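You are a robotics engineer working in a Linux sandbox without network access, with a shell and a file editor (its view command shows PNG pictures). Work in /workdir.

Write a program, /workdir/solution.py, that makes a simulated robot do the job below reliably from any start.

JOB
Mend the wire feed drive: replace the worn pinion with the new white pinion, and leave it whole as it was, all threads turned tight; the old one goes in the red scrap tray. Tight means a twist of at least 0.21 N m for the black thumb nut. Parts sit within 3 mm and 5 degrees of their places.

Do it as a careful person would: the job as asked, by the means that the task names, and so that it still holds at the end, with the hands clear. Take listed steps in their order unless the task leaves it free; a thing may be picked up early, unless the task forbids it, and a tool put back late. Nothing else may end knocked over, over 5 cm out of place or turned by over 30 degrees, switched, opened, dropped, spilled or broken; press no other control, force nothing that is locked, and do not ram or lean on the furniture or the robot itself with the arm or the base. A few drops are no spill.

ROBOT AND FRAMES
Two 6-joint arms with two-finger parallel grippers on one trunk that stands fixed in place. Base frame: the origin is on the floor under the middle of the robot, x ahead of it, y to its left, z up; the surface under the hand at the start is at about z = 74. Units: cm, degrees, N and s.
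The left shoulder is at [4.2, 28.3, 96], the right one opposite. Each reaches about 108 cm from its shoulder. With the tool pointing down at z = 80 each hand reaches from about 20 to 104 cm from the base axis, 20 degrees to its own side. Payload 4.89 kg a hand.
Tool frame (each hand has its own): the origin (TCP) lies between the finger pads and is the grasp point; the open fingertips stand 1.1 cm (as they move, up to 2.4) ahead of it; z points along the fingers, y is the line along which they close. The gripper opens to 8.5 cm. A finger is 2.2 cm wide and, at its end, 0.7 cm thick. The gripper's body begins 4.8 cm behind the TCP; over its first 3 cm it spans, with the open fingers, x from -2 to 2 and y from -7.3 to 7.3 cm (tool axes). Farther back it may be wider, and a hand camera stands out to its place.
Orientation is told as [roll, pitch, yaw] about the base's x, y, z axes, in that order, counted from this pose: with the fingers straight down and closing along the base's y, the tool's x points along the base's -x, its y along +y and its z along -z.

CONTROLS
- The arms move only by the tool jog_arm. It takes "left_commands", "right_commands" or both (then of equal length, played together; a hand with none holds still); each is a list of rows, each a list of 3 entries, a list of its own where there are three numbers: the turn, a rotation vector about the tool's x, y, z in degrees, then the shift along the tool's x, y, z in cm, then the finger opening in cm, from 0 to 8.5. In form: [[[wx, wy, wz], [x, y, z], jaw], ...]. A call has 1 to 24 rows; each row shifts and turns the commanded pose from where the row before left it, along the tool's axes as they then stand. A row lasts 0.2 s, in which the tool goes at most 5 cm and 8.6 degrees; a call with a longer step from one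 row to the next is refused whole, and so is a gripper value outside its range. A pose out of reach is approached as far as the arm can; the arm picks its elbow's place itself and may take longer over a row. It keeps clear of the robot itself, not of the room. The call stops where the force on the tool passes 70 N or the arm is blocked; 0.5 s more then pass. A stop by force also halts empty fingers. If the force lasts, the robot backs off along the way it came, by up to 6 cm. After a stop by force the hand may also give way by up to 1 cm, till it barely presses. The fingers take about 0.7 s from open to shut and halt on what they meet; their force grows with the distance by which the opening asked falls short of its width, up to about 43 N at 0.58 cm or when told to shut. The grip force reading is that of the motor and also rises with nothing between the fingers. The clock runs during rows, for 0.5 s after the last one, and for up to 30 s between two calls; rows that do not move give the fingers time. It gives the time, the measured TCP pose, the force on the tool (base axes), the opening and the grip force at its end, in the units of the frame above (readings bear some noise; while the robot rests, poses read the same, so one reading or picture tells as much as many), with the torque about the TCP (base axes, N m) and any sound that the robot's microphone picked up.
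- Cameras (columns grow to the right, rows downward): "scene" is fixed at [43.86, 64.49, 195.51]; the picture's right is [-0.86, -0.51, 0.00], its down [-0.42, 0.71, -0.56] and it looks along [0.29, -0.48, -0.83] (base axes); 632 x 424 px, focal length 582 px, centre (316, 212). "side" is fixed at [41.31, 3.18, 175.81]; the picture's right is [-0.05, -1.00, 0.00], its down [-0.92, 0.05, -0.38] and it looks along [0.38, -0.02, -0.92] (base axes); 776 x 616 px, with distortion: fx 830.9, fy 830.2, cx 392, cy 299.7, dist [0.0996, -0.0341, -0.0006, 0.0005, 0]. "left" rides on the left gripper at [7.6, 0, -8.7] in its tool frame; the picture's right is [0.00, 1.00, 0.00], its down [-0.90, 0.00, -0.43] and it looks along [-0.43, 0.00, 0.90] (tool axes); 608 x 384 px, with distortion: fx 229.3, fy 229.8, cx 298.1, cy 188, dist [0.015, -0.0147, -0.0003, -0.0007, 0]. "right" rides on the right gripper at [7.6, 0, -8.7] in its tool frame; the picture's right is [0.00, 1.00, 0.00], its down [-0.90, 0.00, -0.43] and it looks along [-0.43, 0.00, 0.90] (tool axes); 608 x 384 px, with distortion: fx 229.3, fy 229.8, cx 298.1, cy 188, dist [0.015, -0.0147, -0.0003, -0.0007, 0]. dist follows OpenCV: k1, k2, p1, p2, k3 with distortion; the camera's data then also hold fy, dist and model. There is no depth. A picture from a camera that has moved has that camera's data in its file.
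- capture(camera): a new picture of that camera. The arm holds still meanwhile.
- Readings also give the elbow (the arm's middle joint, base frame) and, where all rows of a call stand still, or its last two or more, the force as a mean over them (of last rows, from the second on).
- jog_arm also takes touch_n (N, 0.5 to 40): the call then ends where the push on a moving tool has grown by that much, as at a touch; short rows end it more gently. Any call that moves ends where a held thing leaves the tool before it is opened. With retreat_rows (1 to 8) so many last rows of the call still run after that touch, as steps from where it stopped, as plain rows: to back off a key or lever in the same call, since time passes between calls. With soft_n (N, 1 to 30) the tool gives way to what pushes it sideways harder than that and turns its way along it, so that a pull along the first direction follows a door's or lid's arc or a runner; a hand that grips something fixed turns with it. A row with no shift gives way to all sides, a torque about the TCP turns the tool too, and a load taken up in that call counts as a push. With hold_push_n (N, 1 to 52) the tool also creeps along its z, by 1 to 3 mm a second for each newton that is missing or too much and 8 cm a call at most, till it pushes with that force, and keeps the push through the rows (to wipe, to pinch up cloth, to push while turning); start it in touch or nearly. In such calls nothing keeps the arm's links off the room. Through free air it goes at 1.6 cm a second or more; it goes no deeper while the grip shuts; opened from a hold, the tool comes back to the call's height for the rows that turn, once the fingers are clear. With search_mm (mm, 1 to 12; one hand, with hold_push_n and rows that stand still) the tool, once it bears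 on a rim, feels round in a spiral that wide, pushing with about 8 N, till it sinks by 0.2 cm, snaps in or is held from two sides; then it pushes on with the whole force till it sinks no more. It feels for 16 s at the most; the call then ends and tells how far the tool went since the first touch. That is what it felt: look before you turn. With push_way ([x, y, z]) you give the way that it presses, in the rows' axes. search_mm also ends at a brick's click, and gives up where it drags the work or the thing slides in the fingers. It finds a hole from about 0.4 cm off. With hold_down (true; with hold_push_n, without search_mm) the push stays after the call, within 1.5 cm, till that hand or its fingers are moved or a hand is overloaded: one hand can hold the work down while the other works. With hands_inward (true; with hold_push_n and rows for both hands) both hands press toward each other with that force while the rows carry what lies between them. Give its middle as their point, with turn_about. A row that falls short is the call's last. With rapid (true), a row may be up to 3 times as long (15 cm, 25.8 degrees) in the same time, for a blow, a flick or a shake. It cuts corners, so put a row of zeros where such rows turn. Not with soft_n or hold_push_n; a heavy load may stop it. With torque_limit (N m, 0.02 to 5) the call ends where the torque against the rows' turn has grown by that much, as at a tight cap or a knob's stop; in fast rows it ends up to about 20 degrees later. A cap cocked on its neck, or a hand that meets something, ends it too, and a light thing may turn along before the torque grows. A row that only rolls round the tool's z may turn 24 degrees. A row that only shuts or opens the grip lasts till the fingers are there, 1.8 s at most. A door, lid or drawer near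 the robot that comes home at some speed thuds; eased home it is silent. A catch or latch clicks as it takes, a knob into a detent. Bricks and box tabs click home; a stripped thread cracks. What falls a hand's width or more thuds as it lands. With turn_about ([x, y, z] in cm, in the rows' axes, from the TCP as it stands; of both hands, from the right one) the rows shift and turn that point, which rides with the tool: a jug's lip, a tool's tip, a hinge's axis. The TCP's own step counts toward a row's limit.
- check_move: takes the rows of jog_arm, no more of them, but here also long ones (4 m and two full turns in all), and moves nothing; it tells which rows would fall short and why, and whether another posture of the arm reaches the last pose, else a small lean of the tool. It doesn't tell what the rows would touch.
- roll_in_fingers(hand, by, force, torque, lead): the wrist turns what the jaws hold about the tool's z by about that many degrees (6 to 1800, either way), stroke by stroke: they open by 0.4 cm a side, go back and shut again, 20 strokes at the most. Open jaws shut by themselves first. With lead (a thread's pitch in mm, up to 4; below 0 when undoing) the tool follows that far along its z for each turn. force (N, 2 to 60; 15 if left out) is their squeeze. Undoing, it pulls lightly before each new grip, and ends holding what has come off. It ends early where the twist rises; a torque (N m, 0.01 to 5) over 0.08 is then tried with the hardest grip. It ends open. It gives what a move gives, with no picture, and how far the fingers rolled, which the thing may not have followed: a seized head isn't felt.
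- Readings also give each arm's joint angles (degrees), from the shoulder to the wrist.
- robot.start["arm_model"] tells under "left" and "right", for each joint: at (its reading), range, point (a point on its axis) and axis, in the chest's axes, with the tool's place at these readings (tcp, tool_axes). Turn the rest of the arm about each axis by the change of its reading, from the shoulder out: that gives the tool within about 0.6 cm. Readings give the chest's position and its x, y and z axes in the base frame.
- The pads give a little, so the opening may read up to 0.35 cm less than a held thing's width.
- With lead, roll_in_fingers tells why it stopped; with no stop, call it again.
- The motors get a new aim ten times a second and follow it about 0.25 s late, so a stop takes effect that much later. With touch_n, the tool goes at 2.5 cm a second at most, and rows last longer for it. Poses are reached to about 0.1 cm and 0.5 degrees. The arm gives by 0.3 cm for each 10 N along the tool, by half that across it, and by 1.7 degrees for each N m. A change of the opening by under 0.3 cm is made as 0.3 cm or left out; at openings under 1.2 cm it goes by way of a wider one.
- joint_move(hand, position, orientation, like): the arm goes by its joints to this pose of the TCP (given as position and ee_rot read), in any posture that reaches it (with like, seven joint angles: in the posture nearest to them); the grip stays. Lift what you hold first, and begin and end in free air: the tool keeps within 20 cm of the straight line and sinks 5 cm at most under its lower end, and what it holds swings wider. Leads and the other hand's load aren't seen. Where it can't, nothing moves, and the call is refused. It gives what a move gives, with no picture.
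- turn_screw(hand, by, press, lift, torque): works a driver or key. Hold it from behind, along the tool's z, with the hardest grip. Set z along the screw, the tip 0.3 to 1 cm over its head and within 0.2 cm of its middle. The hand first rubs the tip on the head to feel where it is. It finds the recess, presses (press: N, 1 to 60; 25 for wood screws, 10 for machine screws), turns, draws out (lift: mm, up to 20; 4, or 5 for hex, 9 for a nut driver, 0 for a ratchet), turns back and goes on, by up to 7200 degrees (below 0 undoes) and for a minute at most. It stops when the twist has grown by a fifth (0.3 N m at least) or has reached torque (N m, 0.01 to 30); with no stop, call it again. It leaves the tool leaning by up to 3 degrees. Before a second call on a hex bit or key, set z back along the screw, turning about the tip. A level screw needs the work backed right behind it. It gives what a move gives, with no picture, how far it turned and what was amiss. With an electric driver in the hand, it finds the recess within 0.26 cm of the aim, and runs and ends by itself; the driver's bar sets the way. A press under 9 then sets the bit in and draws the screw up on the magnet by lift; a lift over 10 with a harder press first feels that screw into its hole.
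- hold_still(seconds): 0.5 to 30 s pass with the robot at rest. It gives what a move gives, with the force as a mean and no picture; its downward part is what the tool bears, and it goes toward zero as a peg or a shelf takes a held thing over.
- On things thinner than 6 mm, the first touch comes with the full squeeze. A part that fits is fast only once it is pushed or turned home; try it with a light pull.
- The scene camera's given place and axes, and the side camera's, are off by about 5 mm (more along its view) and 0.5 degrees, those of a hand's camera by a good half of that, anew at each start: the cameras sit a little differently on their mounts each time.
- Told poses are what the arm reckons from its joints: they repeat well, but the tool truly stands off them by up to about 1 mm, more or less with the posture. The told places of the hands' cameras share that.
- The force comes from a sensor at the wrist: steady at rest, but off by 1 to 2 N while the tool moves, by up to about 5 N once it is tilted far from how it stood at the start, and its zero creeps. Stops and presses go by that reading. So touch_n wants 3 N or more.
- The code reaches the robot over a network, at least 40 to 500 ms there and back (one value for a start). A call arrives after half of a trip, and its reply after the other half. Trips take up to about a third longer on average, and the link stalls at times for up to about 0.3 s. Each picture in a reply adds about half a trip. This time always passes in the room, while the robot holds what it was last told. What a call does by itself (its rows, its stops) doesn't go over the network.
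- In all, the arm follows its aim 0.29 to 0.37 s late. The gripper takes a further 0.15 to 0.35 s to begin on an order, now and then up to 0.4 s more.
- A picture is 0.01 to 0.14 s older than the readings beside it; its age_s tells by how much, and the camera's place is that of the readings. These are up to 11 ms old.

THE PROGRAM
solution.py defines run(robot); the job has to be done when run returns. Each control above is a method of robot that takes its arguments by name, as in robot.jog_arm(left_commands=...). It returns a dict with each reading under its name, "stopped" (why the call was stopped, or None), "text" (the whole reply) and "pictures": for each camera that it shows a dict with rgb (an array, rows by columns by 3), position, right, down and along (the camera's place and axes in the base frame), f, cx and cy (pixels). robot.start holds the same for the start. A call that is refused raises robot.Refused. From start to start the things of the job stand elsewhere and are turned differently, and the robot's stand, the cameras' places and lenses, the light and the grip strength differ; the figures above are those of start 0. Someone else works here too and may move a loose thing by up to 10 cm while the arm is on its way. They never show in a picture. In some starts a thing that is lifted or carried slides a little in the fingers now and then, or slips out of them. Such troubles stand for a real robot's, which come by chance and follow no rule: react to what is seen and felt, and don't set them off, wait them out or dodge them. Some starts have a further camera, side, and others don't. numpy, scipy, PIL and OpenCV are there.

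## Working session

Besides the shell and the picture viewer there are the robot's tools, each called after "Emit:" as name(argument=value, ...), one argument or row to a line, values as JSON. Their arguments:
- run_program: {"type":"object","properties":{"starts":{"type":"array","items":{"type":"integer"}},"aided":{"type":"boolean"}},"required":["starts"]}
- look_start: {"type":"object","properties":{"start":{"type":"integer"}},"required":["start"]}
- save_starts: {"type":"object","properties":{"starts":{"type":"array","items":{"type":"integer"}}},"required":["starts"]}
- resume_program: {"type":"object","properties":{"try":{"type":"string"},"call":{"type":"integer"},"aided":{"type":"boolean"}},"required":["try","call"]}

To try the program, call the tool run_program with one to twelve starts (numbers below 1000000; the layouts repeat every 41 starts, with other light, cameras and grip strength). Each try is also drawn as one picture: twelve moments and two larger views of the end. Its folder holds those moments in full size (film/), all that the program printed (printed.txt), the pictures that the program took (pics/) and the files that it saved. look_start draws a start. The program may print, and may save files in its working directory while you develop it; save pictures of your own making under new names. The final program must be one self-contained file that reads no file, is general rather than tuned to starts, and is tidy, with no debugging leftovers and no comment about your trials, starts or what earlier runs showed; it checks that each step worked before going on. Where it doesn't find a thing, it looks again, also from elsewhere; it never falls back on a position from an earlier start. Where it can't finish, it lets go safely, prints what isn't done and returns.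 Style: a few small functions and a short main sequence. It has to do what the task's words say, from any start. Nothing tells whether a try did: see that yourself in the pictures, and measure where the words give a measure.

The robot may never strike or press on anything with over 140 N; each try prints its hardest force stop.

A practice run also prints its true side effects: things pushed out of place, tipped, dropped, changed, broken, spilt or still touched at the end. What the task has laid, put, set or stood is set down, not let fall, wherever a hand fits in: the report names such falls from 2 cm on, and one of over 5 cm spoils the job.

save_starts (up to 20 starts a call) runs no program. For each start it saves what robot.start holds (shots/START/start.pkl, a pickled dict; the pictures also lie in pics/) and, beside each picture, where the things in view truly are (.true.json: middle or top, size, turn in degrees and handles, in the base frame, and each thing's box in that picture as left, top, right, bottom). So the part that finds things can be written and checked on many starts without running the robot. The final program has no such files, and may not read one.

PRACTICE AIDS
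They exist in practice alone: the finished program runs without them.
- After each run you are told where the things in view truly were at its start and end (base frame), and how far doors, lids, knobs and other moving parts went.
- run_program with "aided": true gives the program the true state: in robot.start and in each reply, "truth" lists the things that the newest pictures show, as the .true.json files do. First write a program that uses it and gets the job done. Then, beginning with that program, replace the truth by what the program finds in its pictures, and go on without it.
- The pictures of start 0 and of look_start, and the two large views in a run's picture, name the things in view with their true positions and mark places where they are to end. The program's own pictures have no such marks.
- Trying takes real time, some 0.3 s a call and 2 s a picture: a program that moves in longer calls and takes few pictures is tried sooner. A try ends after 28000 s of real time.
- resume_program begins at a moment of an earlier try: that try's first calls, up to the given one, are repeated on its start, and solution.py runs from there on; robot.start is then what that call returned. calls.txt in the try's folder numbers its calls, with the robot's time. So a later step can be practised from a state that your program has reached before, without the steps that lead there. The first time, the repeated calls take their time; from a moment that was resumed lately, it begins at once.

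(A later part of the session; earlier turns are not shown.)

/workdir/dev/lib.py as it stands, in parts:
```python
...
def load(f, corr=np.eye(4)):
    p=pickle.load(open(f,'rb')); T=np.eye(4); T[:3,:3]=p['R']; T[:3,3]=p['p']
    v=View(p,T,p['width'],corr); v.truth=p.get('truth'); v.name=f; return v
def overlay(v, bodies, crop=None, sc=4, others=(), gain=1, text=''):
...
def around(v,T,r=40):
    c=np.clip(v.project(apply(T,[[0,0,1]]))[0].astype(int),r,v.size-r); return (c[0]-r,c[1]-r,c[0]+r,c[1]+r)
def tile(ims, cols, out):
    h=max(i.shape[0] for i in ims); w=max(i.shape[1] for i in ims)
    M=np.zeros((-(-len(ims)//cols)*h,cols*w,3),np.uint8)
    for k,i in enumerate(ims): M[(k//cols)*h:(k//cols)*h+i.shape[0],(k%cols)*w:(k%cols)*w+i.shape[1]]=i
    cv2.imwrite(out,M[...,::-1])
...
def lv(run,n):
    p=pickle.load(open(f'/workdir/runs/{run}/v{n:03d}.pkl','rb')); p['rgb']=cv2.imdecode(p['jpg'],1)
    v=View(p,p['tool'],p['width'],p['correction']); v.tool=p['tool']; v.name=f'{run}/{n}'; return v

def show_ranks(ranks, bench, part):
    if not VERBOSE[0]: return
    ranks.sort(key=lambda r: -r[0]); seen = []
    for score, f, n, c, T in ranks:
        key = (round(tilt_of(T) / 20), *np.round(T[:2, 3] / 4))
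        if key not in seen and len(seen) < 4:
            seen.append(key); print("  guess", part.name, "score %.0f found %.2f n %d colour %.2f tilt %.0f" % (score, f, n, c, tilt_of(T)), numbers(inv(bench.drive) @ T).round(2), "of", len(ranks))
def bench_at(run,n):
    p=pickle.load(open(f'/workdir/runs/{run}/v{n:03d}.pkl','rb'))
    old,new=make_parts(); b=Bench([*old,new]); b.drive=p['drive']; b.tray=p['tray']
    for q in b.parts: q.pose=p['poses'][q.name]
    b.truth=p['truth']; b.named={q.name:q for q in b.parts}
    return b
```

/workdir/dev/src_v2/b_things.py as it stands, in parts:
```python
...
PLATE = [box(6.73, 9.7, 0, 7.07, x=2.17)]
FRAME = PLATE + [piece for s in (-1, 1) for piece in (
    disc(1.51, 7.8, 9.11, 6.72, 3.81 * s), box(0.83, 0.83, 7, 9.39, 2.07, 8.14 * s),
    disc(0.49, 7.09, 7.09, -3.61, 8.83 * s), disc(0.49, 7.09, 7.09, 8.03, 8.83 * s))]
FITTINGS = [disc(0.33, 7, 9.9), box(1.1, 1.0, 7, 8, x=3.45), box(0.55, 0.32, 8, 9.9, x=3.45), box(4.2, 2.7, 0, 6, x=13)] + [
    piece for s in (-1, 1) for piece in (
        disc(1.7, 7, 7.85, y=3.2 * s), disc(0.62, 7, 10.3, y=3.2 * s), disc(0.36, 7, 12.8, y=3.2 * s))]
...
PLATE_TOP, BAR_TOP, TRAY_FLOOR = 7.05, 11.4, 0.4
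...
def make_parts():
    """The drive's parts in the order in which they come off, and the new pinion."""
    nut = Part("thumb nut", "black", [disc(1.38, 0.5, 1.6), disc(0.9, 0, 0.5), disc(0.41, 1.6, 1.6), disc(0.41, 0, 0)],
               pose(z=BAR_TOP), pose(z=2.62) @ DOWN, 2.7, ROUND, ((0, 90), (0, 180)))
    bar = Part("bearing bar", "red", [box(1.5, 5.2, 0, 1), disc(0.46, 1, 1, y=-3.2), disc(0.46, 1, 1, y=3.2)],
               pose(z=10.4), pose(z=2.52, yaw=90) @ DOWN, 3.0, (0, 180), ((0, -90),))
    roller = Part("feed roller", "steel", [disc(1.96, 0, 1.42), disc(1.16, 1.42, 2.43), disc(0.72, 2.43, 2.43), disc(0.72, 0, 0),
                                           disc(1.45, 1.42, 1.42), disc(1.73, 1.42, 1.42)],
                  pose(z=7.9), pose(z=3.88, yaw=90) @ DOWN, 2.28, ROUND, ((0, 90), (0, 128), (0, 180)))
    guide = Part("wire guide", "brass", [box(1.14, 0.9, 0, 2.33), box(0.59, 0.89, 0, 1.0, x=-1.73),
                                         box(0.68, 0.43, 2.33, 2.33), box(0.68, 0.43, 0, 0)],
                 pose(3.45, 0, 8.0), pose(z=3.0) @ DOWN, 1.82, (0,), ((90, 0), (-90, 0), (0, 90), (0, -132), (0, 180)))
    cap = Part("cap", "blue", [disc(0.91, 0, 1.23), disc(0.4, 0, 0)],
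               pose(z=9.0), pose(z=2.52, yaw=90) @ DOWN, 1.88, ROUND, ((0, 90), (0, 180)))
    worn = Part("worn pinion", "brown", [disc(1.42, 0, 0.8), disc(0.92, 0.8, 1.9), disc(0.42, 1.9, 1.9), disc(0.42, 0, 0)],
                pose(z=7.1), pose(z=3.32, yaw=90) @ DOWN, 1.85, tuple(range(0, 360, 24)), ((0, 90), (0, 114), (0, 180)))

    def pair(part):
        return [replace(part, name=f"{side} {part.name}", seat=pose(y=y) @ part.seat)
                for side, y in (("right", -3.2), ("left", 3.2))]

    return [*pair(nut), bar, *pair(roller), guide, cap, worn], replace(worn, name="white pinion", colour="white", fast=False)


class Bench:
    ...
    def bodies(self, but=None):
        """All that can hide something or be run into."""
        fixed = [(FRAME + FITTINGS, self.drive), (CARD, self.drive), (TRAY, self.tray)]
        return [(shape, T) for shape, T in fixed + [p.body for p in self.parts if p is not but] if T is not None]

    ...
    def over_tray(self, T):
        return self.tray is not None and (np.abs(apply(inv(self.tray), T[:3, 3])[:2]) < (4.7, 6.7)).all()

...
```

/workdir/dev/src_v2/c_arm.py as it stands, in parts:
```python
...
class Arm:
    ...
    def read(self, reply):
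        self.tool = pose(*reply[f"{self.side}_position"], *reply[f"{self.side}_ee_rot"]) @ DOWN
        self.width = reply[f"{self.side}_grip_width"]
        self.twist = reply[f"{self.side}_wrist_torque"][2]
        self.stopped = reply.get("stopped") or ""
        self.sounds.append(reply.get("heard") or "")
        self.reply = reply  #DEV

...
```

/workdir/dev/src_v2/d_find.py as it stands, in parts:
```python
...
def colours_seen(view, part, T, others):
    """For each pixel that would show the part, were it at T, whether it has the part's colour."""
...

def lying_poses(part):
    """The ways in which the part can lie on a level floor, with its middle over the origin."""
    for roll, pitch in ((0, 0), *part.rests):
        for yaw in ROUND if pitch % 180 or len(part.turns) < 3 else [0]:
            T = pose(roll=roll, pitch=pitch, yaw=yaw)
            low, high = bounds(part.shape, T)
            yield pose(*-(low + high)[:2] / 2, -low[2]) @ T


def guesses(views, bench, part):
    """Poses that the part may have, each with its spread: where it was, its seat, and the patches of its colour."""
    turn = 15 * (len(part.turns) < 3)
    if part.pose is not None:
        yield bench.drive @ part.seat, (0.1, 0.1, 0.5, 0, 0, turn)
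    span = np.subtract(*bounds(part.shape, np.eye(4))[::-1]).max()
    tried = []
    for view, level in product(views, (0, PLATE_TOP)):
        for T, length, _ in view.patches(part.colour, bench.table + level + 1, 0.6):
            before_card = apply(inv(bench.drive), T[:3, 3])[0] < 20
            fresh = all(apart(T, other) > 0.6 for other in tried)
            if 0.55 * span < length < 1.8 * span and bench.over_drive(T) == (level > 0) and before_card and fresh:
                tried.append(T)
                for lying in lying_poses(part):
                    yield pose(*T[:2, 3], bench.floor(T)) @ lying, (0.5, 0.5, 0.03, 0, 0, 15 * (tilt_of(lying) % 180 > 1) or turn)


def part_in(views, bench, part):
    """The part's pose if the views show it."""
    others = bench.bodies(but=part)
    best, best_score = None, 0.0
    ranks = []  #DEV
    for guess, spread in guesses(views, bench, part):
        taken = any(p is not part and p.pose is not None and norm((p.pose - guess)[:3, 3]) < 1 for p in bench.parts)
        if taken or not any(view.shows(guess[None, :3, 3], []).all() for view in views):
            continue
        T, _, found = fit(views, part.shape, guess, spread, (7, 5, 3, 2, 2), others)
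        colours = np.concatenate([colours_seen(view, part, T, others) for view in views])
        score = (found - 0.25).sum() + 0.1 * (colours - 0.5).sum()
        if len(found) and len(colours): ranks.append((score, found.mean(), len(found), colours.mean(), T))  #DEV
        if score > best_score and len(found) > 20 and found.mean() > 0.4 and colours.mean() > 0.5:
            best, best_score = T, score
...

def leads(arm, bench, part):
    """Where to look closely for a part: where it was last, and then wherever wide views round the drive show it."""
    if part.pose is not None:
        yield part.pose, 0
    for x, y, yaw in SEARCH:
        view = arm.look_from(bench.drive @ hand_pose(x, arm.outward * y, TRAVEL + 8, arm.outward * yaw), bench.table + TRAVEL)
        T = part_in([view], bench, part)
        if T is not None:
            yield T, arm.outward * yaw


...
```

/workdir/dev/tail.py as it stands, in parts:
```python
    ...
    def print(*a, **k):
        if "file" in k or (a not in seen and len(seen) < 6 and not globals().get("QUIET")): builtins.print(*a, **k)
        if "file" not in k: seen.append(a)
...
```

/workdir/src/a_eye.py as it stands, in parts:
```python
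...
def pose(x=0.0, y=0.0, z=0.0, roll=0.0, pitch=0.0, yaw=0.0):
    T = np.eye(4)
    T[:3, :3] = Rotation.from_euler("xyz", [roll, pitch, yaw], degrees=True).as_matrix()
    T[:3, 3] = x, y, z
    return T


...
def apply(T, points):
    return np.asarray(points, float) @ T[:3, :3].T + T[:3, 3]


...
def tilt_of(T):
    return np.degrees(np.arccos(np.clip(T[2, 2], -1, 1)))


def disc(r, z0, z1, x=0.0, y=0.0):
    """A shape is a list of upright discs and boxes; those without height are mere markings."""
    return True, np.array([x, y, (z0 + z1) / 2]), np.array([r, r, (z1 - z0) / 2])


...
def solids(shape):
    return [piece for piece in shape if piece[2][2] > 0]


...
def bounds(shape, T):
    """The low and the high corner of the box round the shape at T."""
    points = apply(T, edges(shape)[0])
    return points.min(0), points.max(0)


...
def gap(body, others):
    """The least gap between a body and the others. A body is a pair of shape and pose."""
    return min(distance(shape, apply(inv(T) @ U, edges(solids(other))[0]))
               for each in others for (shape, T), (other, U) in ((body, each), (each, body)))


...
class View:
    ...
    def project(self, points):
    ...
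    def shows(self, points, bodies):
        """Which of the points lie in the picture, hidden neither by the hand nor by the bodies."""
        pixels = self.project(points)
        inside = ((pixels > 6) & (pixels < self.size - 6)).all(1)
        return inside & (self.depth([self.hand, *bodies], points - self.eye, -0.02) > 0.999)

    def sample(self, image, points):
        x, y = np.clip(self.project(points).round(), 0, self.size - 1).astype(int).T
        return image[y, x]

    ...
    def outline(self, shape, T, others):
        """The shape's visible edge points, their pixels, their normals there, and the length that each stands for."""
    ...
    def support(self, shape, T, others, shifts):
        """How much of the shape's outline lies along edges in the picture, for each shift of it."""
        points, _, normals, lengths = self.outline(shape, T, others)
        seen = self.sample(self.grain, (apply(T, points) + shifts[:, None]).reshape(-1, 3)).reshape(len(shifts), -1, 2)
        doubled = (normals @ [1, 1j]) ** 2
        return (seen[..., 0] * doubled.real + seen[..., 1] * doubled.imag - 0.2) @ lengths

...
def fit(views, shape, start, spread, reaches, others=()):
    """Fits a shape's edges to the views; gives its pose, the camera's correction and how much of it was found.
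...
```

View /workdir/v/a.png

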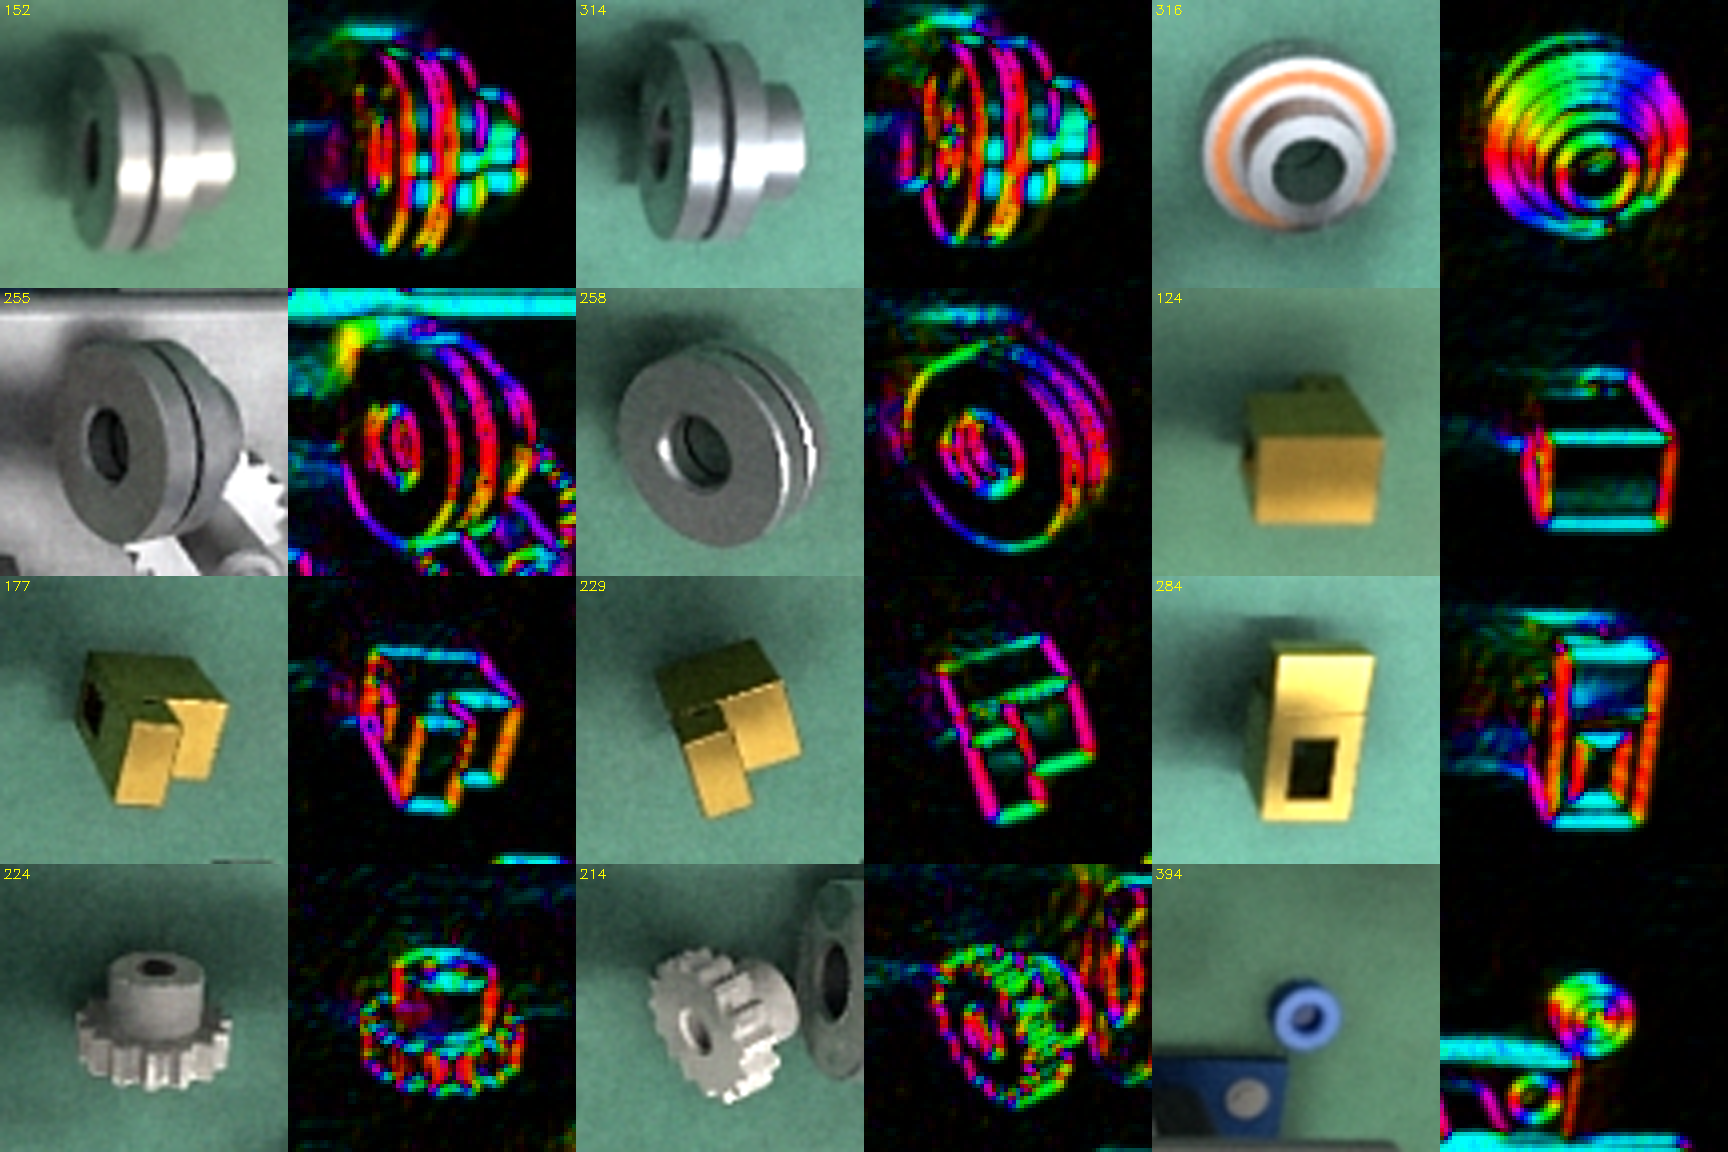

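```bash
cd /workdir; python - <<'EOF'
s=open('src/d_find.py').read()
old=s[s.index('def lying_poses('):s.index('def leads(')]
new='''def lying_poses(part):
    """For each way in which the part can lie on a level floor: its poses, with its middle over the origin."""
    span = norm(np.subtract(*bounds(part.shape, np.eye(4))))
    for roll, pitch in ((0, 0), *part.rests):
        T = pose(roll=roll, pitch=pitch)
        low, high = bounds(part.shape, T)
        yaws = np.arange(0, 360, 50 / span) if pitch % 180 or len(part.turns) < 3 else [0]
        yield [pose(yaw=yaw) @ pose(*-(low + high)[:2] / 2, -low[2]) @ T for yaw in yaws]


def spots(views, bench, part, near, within):
    """Places on the table and on the plate round which the views show the part's colour."""
    ground = np.mgrid[-40:20:0.25, -55:55:0.25, 0:1].reshape(3, -1).T
    ground = ground[norm(apply(bench.drive, ground)[:, :2] - near[:2, 3], axis=1) < within]
    on_plate = (np.abs(ground - PLATE[0][1]) < PLATE[0][2])[:, :2].all(1)
    for level, points in ((0, ground[~on_plate]), (PLATE_TOP, ground[on_plate])):
        points = apply(bench.drive, points + [0, 0, level + 1.5])
        seen = [points[view.sample(view.colours[part.colour], points)] for view in views]
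        seen = np.vstack([each[view.shows(each, bench.bodies(but=part))] for view, each in zip(views, seen)])
        cells, counts = np.unique((seen[:, :2] / 3).round(), axis=0, return_counts=True)
        yield from (pose(*3 * cell, bench.table + level) for cell in cells[counts > 6 * len(views)])


def guesses(views, bench, part, near, within):
    """The poses that fit the views best on a coarse grid, one for each spot and each way of lying."""
    shifts = np.mgrid[-2:2.1:0.2, -2:2.1:0.2, 0:1].reshape(3, -1).T
    others, ranked = bench.bodies(but=part), []
    for spot, poses in product(spots(views, bench, part, near, within), lying_poses(part)):
        scores = np.array([sum(view.support(part.shape, spot @ T, others, shifts) for view in views) for T in poses])
        k, shift = np.unravel_index(scores.argmax(), scores.shape)
        ranked.append((scores.max(), pose(*shifts[shift]) @ spot @ poses[k]))
    return [T for _, T in sorted(ranked, key=lambda pair: -pair[0])]


def part_in(views, bench, part, near, within):
    """The part's pose if the views show it."""
    others = bench.bodies(but=part)
    turn = 10 * (len(part.turns) < 3)
    starts = [(bench.drive @ part.seat, (0.1, 0.1, 0.5, 0, 0, turn))]
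    for T in guesses(views, bench, part, near, within):
        if len(starts) < 9 and gap((part.shape, T), others) > -0.4:
            starts.append((T, (0.3, 0.3, 0.03, 0, 0, 10 * (tilt_of(T) % 180 > 1) or turn)))
    best, best_score = None, 0.0
    ranks = []  #DEV
    for start, spread in starts:
        T, _, found = fit(views, part.shape, start, spread, (4, 3, 2, 2), others)
        colours = np.concatenate([colours_seen(view, part, T, others) for view in views])
        score = sum(view.support(part.shape, T, others, np.zeros((1, 3)))[0] for view in views)
        if len(found) and len(colours): ranks.append((score, found.mean(), len(found), colours.mean(), T, len(colours), sum(v.outline(part.shape, T, others)[3].sum() for v in views)))  #DEV
        if score > best_score and len(found) > 20 and found.mean() > 0.3 and colours.mean() > 0.3:
            best, best_score = T, score
    show_ranks(ranks, bench, part)  #DEV
    return best


'''
s=s.replace(old,new)
open('src/d_find.py','w').write(s)
s=open('src/b_things.py').read()
s=s.replace("disc(1.45, 1.42, 1.42), disc(1.73, 1.42, 1.42)]","disc(1.45, 1.42, 1.42), disc(1.73, 1.42, 1.42), disc(1.96, 0.6, 0.6), disc(1.96, 0.82, 0.82)]")
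s=s.replace("((90, 0), (-90, 0), (0, 90), (0, -132), (0, 180))","((90, 0), (-90, 0), (0, 90), (0, -90), (0, -132), (0, 180))")
open('src/b_things.py','w').write(s)
s=open('src/a_eye.py').read()
s=s.replace(".reshape(len(shifts), -1, 2)",".reshape(len(shifts), len(points), 2)")
open('src/a_eye.py','w').write(s)
EOF
cd dev; sed -i 's/for score, f, n, c, T in ranks:/for score, f, n, c, T, *_ in ranks:/' hooks.py lib.py
cat > bench1.py <<'EOF'
from t8 import *
import t8, lib, time
from multiprocessing import Pool
cases=pickle.load(open('/workdir/dev/cases.pkl','rb'))
def centre_of(part,T):
    lo,hi=bounds(solids(part.shape),np.eye(4)); return apply(T,(lo+hi)/2)
def one(k):
    run,n,name,pair,t=cases[k]
    b=bench_at(run,n); p=b.named[name]
    views=[lv(run,n-1),lv(run,n)] if pair else [lv(run,n)]
    vis=any(v.shows(np.array([t['centre']]),[]).all() for v in views)
    ranks=[]
    lib.show_ranks=lambda r,*a: ranks.extend(r)
    near=(views[0].tool+views[-1].tool)/2
    t0=time.time(); T=lib.part_in(views,b,p,near,9 if pair else 60); dt=time.time()-t0
    ranks.sort(key=lambda r:-r[0])
    def err(T): return norm(centre_of(p,T)-t['centre']), abs(tilt_of(T)-t['tilt'])
    def good(T):
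        e,a=err(T)
        if not pair: return e<2
        return e<0.45 and (a<10 or name=='bearing bar' and a>170)
    res='none' if T is None else 'ok' if good(T) else 'WRONG'
    right=next((r for r in ranks if good(r[4])),None); wrong=next((r for r in ranks if not good(r[4])),None)
    f=lambda r: '-' if r is None else 's%.0f/%.0f f%.2f c%.2f t%.0f e%.2f'%(r[0],r[6],r[1],r[3],tilt_of(r[4]),err(r[4])[0])
    return k,res,vis,dt,f(right),f(wrong),(right[0] if right else None),(wrong[0] if wrong else None),[(good(r[4]),err(r[4])[0],*r) for r in ranks]
if __name__=='__main__':
    sel=[k for k,c in enumerate(cases) if eval(sys.argv[1],dict(run=c[0],n=c[1],name=c[2],pair=c[3],tilt=c[4]['tilt'],k=k))]
    with Pool(2) as P: R=P.map(one,sel,1)
    pickle.dump(R,open('/workdir/dev/last.pkl','wb'))
    from collections import Counter
    for k,res,vis,dt,a,b,sa,sb,_ in R:
        run,n,name,pair,t=cases[k]
        if vis and (res!='ok' or len(sys.argv)>2 or (pair and sb is not None and sb>0.85*sa)): print(k,run[9:],n,name,'pair' if pair else 'wide','t',t['tilt'],res,'| R',a,'| W',b)
    print(Counter((r[1],bool(cases[r[0]][3])) for r in R if r[2]), 'time mean %.1f max %.1f'%(np.mean([r[3] for r in R]),max(r[3] for r in R)))
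EOF
time python bench1.py 'pair and (tilt>0 and name!="cap" or k%5==0)'
```

```text
35 43 26 cap pair t 0 ok | R s26/52 f0.78 c0.95 t0 e0.10 | W s23/68 f0.64 c0.96 t180 e0.09
40 43 40 worn pinion pair t 0 WRONG | R - | W s8/96 f0.55 c0.94 t180 e0.65
100 45 45 white pinion pair t 0 WRONG | R s5/126 f0.49 c0.91 t0 e0.22 | W s11/104 f0.31 c0.93 t90 e5.56
150 17 161 right feed roller pair t 0 WRONG | R s118/277 f0.71 c0.77 t0 e0.09 | W s188/380 f0.71 c0.77 t0 e10.11
209 28 207 right feed roller pair t 90 ok | R s68/200 f0.72 c0.67 t90 e0.16 | W s67/238 f0.56 c0.69 t90 e5.74
214 28 356 white pinion pair t 114 WRONG | R - | W s15/89 f0.57 c0.80 t90 e3.36
216 28 364 white pinion pair t 180 WRONG | R s7/97 f0.54 c0.93 t180 e0.13 | W s13/77 f0.49 c0.86 t90 e7.21
218 28 367 white pinion pair t 180 WRONG | R s5/97 f0.62 c0.93 t180 e0.15 | W s11/72 f0.63 c0.54 t90 e8.95
220 28 370 white pinion pair t 180 ok | R s8/97 f0.53 c0.93 t180 e0.10 | W s8/34 f0.58 c0.55 t90 e8.41
238 28 400 wire guide pair t 90 none | R - | W s-5/132 f0.43 c0.00 t0 e4.33
255 28 436 left feed roller pair t 110 WRONG | R - | W s16/212 f0.35 c0.69 t90 e5.35
Counter({('ok', True): 87, ('WRONG', True): 7, ('none', True): 1}) time mean 6.5 max 34.6
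real	5m14.185s
user	10m12.380s
sys	0m10.435s
```

```bash
cd /workdir/dev; cat > show2.py <<'EOF'
from t8 import *
cases=pickle.load(open('/workdir/dev/cases.pkl','rb')); R={r[0]:r for r in pickle.load(open('/workdir/dev/last.pkl','rb'))}
ims=[]
for k in map(int,sys.argv[1].split(',')):
    run,n,name,pair,t=cases[k]; b=bench_at(run,n); p=b.named[name]; ranks=R[k][-1]
    v=lv(run,n)
    right=next((r for r in ranks if r[0]),None); wrong=next((r for r in ranks if not r[0]),None)
    ims.append(cv2.resize(overlay(v,[(q.shape,q.pose) for q in b.parts if q is not p and q.pose is not None],(104,0,488,384),1,gain=1.3,text=f'{k} {name}'),(288,288),interpolation=cv2.INTER_AREA))
    for r in (right,wrong):
        T=r[6] if r else pose(*t['centre'])@pose(z=-1)
        ims.append(overlay(v,[(p.shape,T)] if r else [],around(v,T,36),4,gain=1.3,text=(f's{r[2]:.0f} t{tilt_of(T):.0f}' if r else 'none')))
tile(ims,6,'/workdir/v/a.png')
EOF
python show2.py 40,100,150,209,214,216,218,238,255,35
```

```text
(no output)
```

View /workdir/v/a.png

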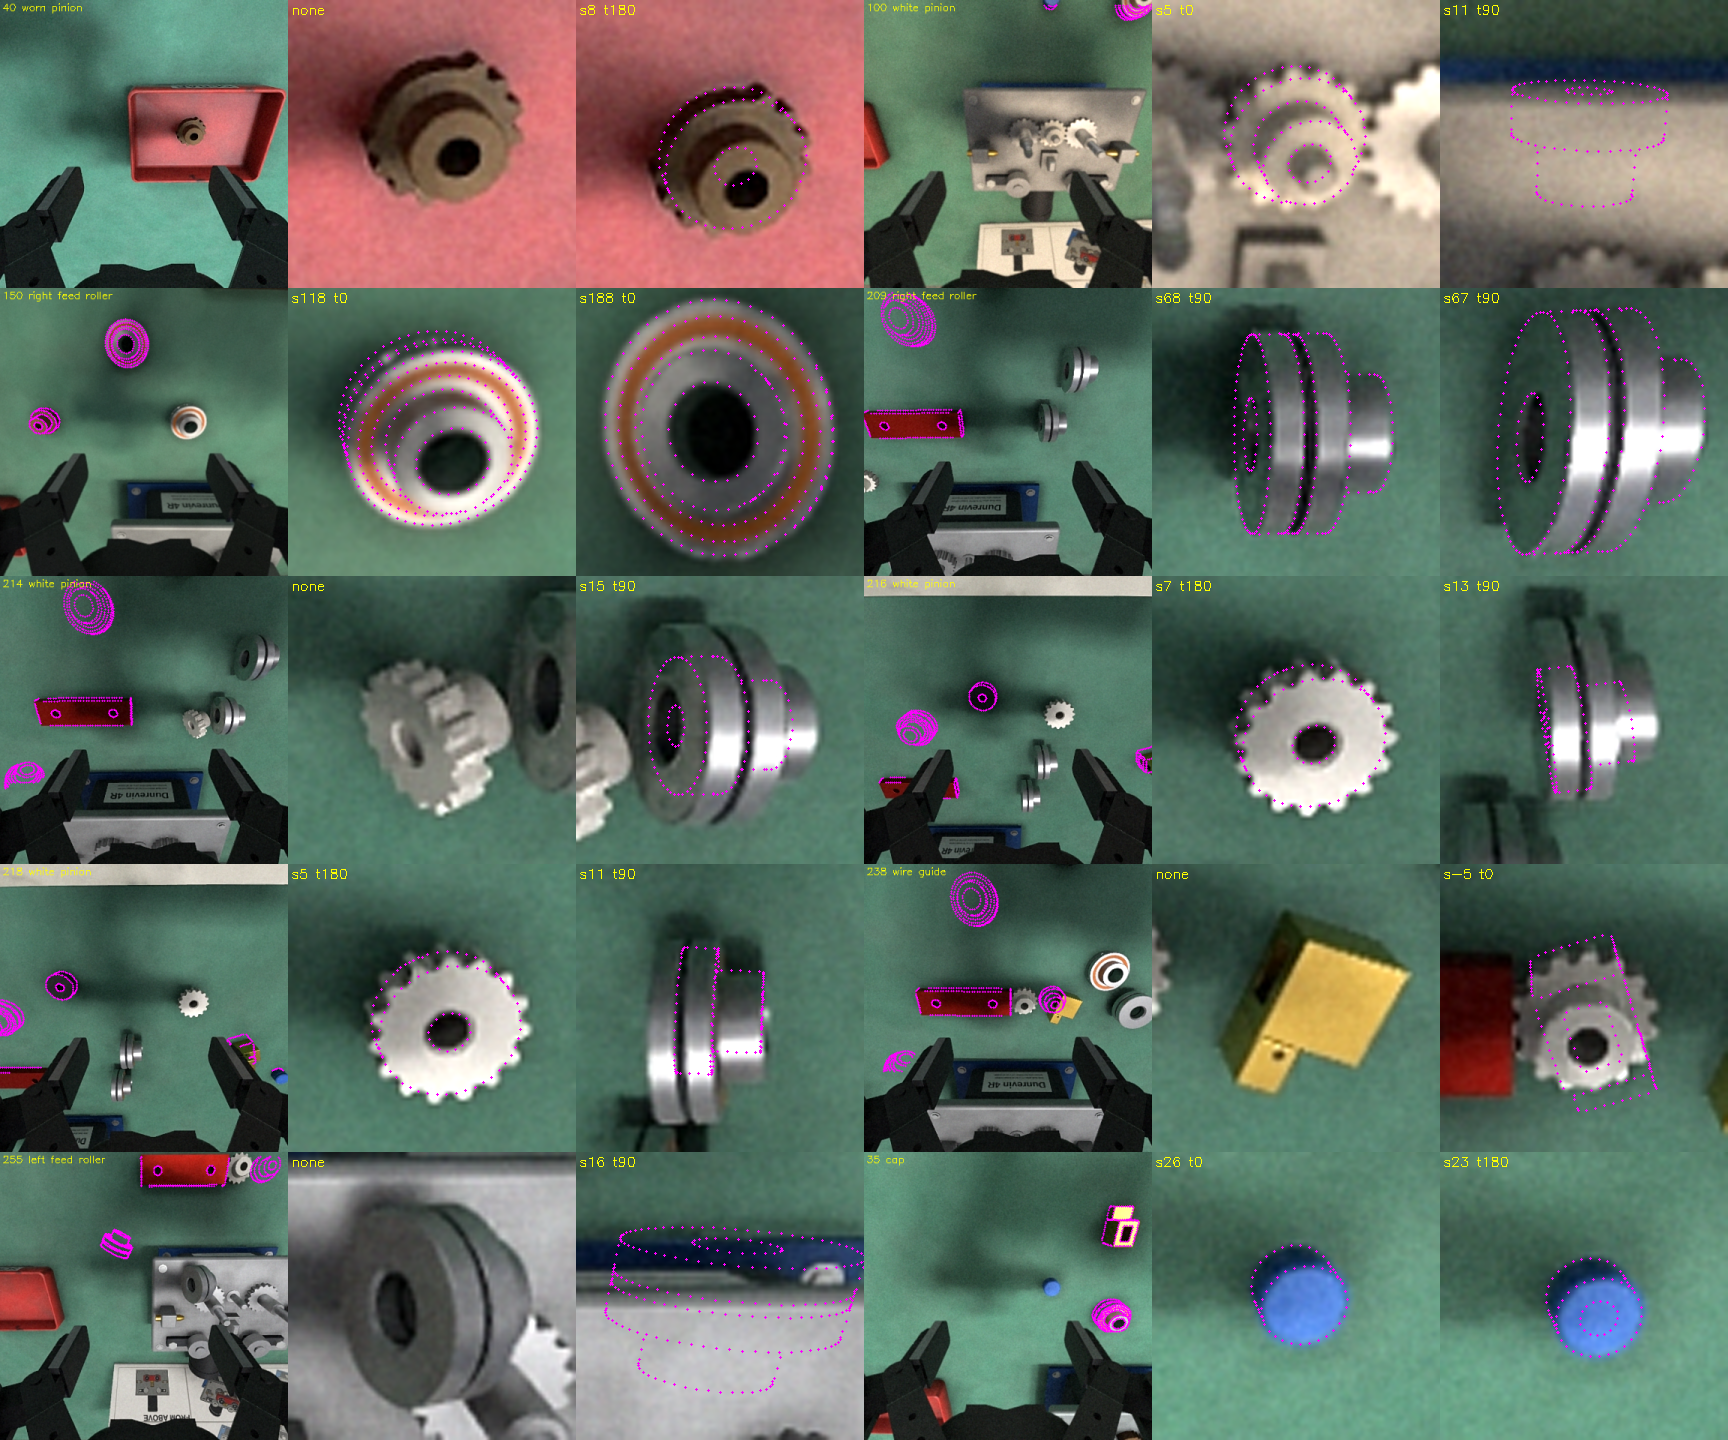

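```bash
cd /workdir/dev; cat > t10.py <<'EOF'
from t8 import *
cases=pickle.load(open('/workdir/dev/cases.pkl','rb'))
ims=[]
for k,c in enumerate(cases):
    run,n,name,pair,t=c
    if not(pair and 'pinion' in name and t['tilt'] in (0,180) and t['centre'][2]<76): continue
    if len(ims)>=24: break
    b=bench_at(run,n); p=b.named[name]; views=[lv(run,n-1),lv(run,n)]
    x,y,z=t['centre']; T0=pose(x,y,b.table+(1.9 if t['tilt'] else 0)+.4*b.over_tray(pose(x,y)),pitch=t['tilt'])
    T,_,f=fit(views,p.shape,T0,(.3,.3,.02,0,0,0),(4,3,2,2))
    g=np.mgrid[-2:2:1/60,-2:2:1/60].transpose(1,2,0)
    P=np.dstack([g[...,0],g[...,1],np.full(g.shape[:2],0.8 if not t['tilt'] else 0)]).reshape(-1,3)
    v=views[1]; at=v.project(apply(T,P)).astype(np.float32).reshape(240,240,2)
    im=np.clip(cv2.remap(v.rgb,at[...,0],at[...,1],cv2.INTER_CUBIC)*1.2,0,255).astype(np.uint8).copy()
    for r in (1.25,1.5): cv2.circle(im,(120,120),int(r*60),(255,0,255),1)
    a=np.radians(np.arange(0,360,2)); ring=np.c_[1.42*np.cos(a),1.42*np.sin(a),0*a+(0.8 if not t['tilt'] else 0)]
    ph=[]
    for v in views:
        at=v.project(apply(T,ring)).astype(np.float32); s=cv2.remap(v.rgb[...,0],at[:,:1],at[:,1:],cv2.INTER_CUBIC)[:,0]
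        c15=(s*np.exp(15j*a)).mean(); ph.append((np.degrees(np.angle(c15))/15%24,abs(c15)))
    print(k,name,t['tilt'],t['yaw'],t['yaw']%24,np.round(ph,1).ravel(), (ph[1][0]-t['yaw'])%24)
    cv2.putText(im,f'{k}',(3,14),0,.45,(255,255,0)); ims.append(im)
tile(ims,6,'/workdir/v/a.png')
EOF
python t10.py
```

```text
15 worn pinion 0 -90.0 6.0 [14.6  1.3 14.9  2.4] 8.913619953463723
18 worn pinion 0 -90.0 6.0 [12.9  0.5 12.1  2.4] 6.089959285337244
20 white pinion 0 11.0 11.0 [20.2  6.8 20.5 17.3] 9.499997775846506
37 worn pinion 0 -90.0 6.0 [16.2  1.2 15.1  3.5] 9.129282673200947
40 worn pinion 0 -90.0 6.0 [16.5  0.7 10.   0.8] 3.9831871806575663
42 white pinion 0 126.0 6.0 [14.5  7.1 14.7 19.1] 8.728880640664784
72 worn pinion 0 -90.0 6.0 [15.5  0.8 14.   2.4] 8.036518309537215
75 worn pinion 0 -90.0 6.0 [ 3.6  0.6 17.   1.1] 11.033565505059258
77 white pinion 0 146.0 2.0 [11.5  6.3 11.5 13.2] 9.454209853677014
94 worn pinion 0 -90.0 6.0 [16.5  0.5 15.1  1.5] 9.134162558540936
97 worn pinion 0 -90.0 6.0 [ 3.5  1.  17.8  1.5] 11.761036127303498
99 white pinion 0 -108.0 12.0 [21.5  5.1 21.5  9.8] 9.523573068895956
116 worn pinion 0 -90.0 6.0 [16.2  0.9 14.6  2.7] 8.564760560603304
155 white pinion 0 -162.0 6.0 [14.8  5.5 14.3 13.3] 8.328160420970846
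173 worn pinion 0 -90.0 6.0 [15.7  0.8 14.3  3.1] 8.280477499247468
213 white pinion 0 -83.0 13.0 [22.4  9.2 22.5 21.8] 9.473530278163366
216 white pinion 180 -14.0 10.0 [11.4 11.3 11.  22.2] 0.981919196289482
218 white pinion 180 -45.0 3.0 [17.3 10.8 17.5 22.4] 14.459617515061325
220 white pinion 180 -15.0 9.0 [11.6 11.7 11.5 19.8] 2.5206069895853425
228 white pinion 0 -48.0 0.0 [ 8.9  6.2  9.1 14.9] 9.13311272571007
261 white pinion 0 -46.0 2.0 [11.5 10.4 11.1 10.3] 9.055320057231796
263 white pinion 0 153.0 9.0 [19.8  0.2 14.7  0.2] 5.69119270573438
280 worn pinion 0 -90.0 6.0 [17.   1.5 15.2  2.9] 9.228841461972934
319 white pinion 0 146.0 2.0 [11.3  8.8 11.4 18.4] 9.359953267404535
```

View /workdir/v/a.png

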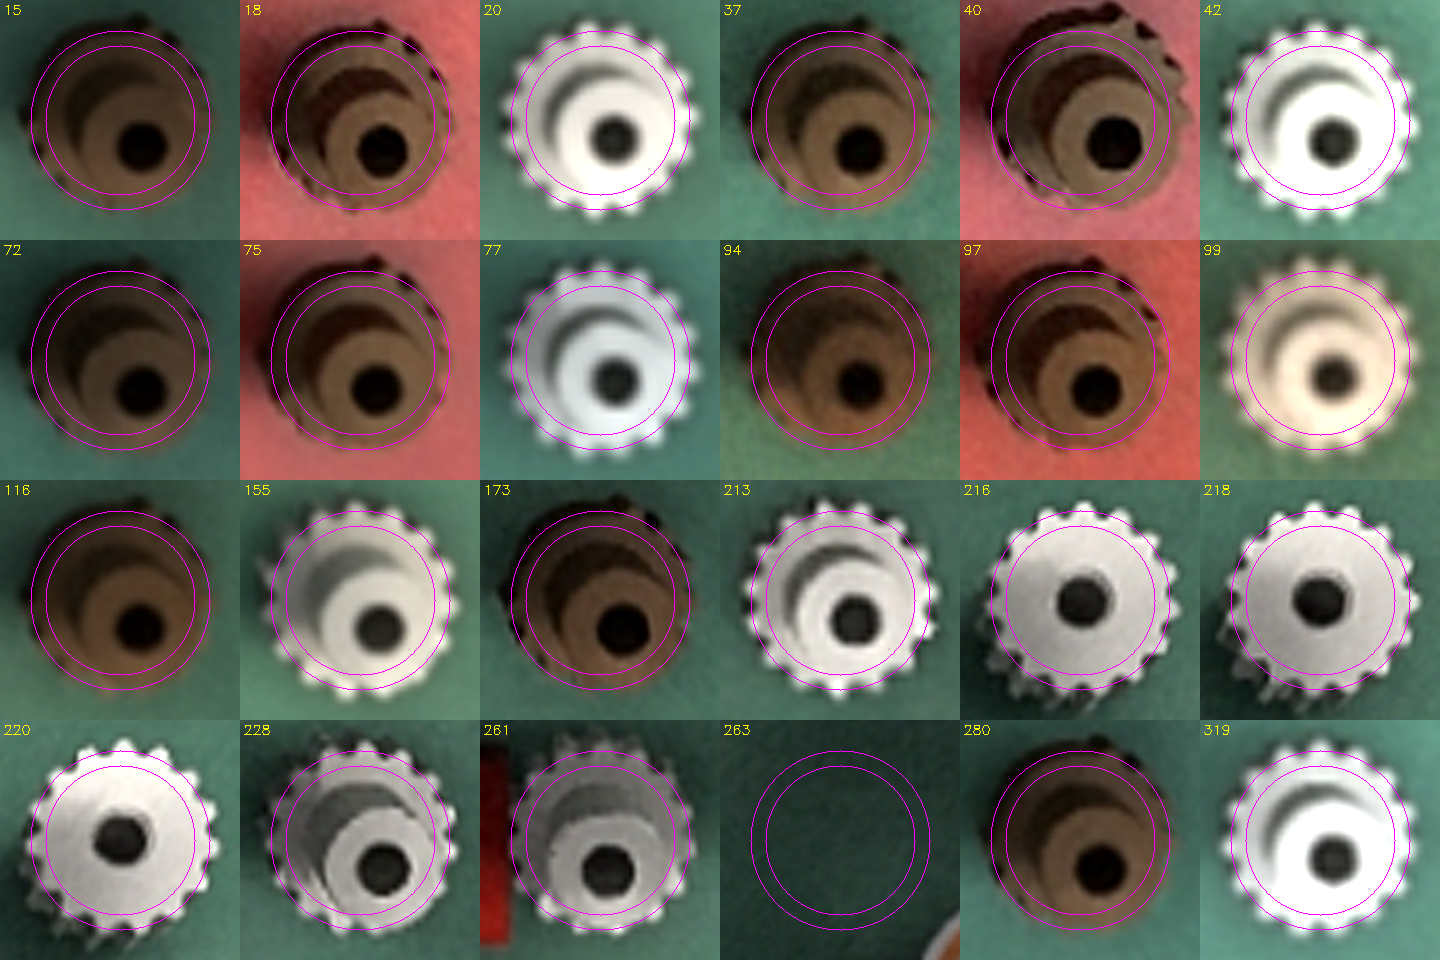

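```bash
cd /workdir/dev; cat > t11.py <<'EOF'
from t8 import *
ims=[]
for run,n in [('013_start45',45),('013_start45',44),('015_start28',356),('015_start9',386),('013_start43',2),('013_start43',4)]:
    v=lv(run,n); b=bench_at(run,max(n,8))
    ims.append(overlay(v,[(FRAME+FITTINGS,b.drive)],around(v,b.drive@pose(2,0,3),140),2,gain=1.4,text=f'{run}/{n}'))
tile(ims,3,'/workdir/v/a.png')
EOF
python t11.py
```

```text
(no output)
```

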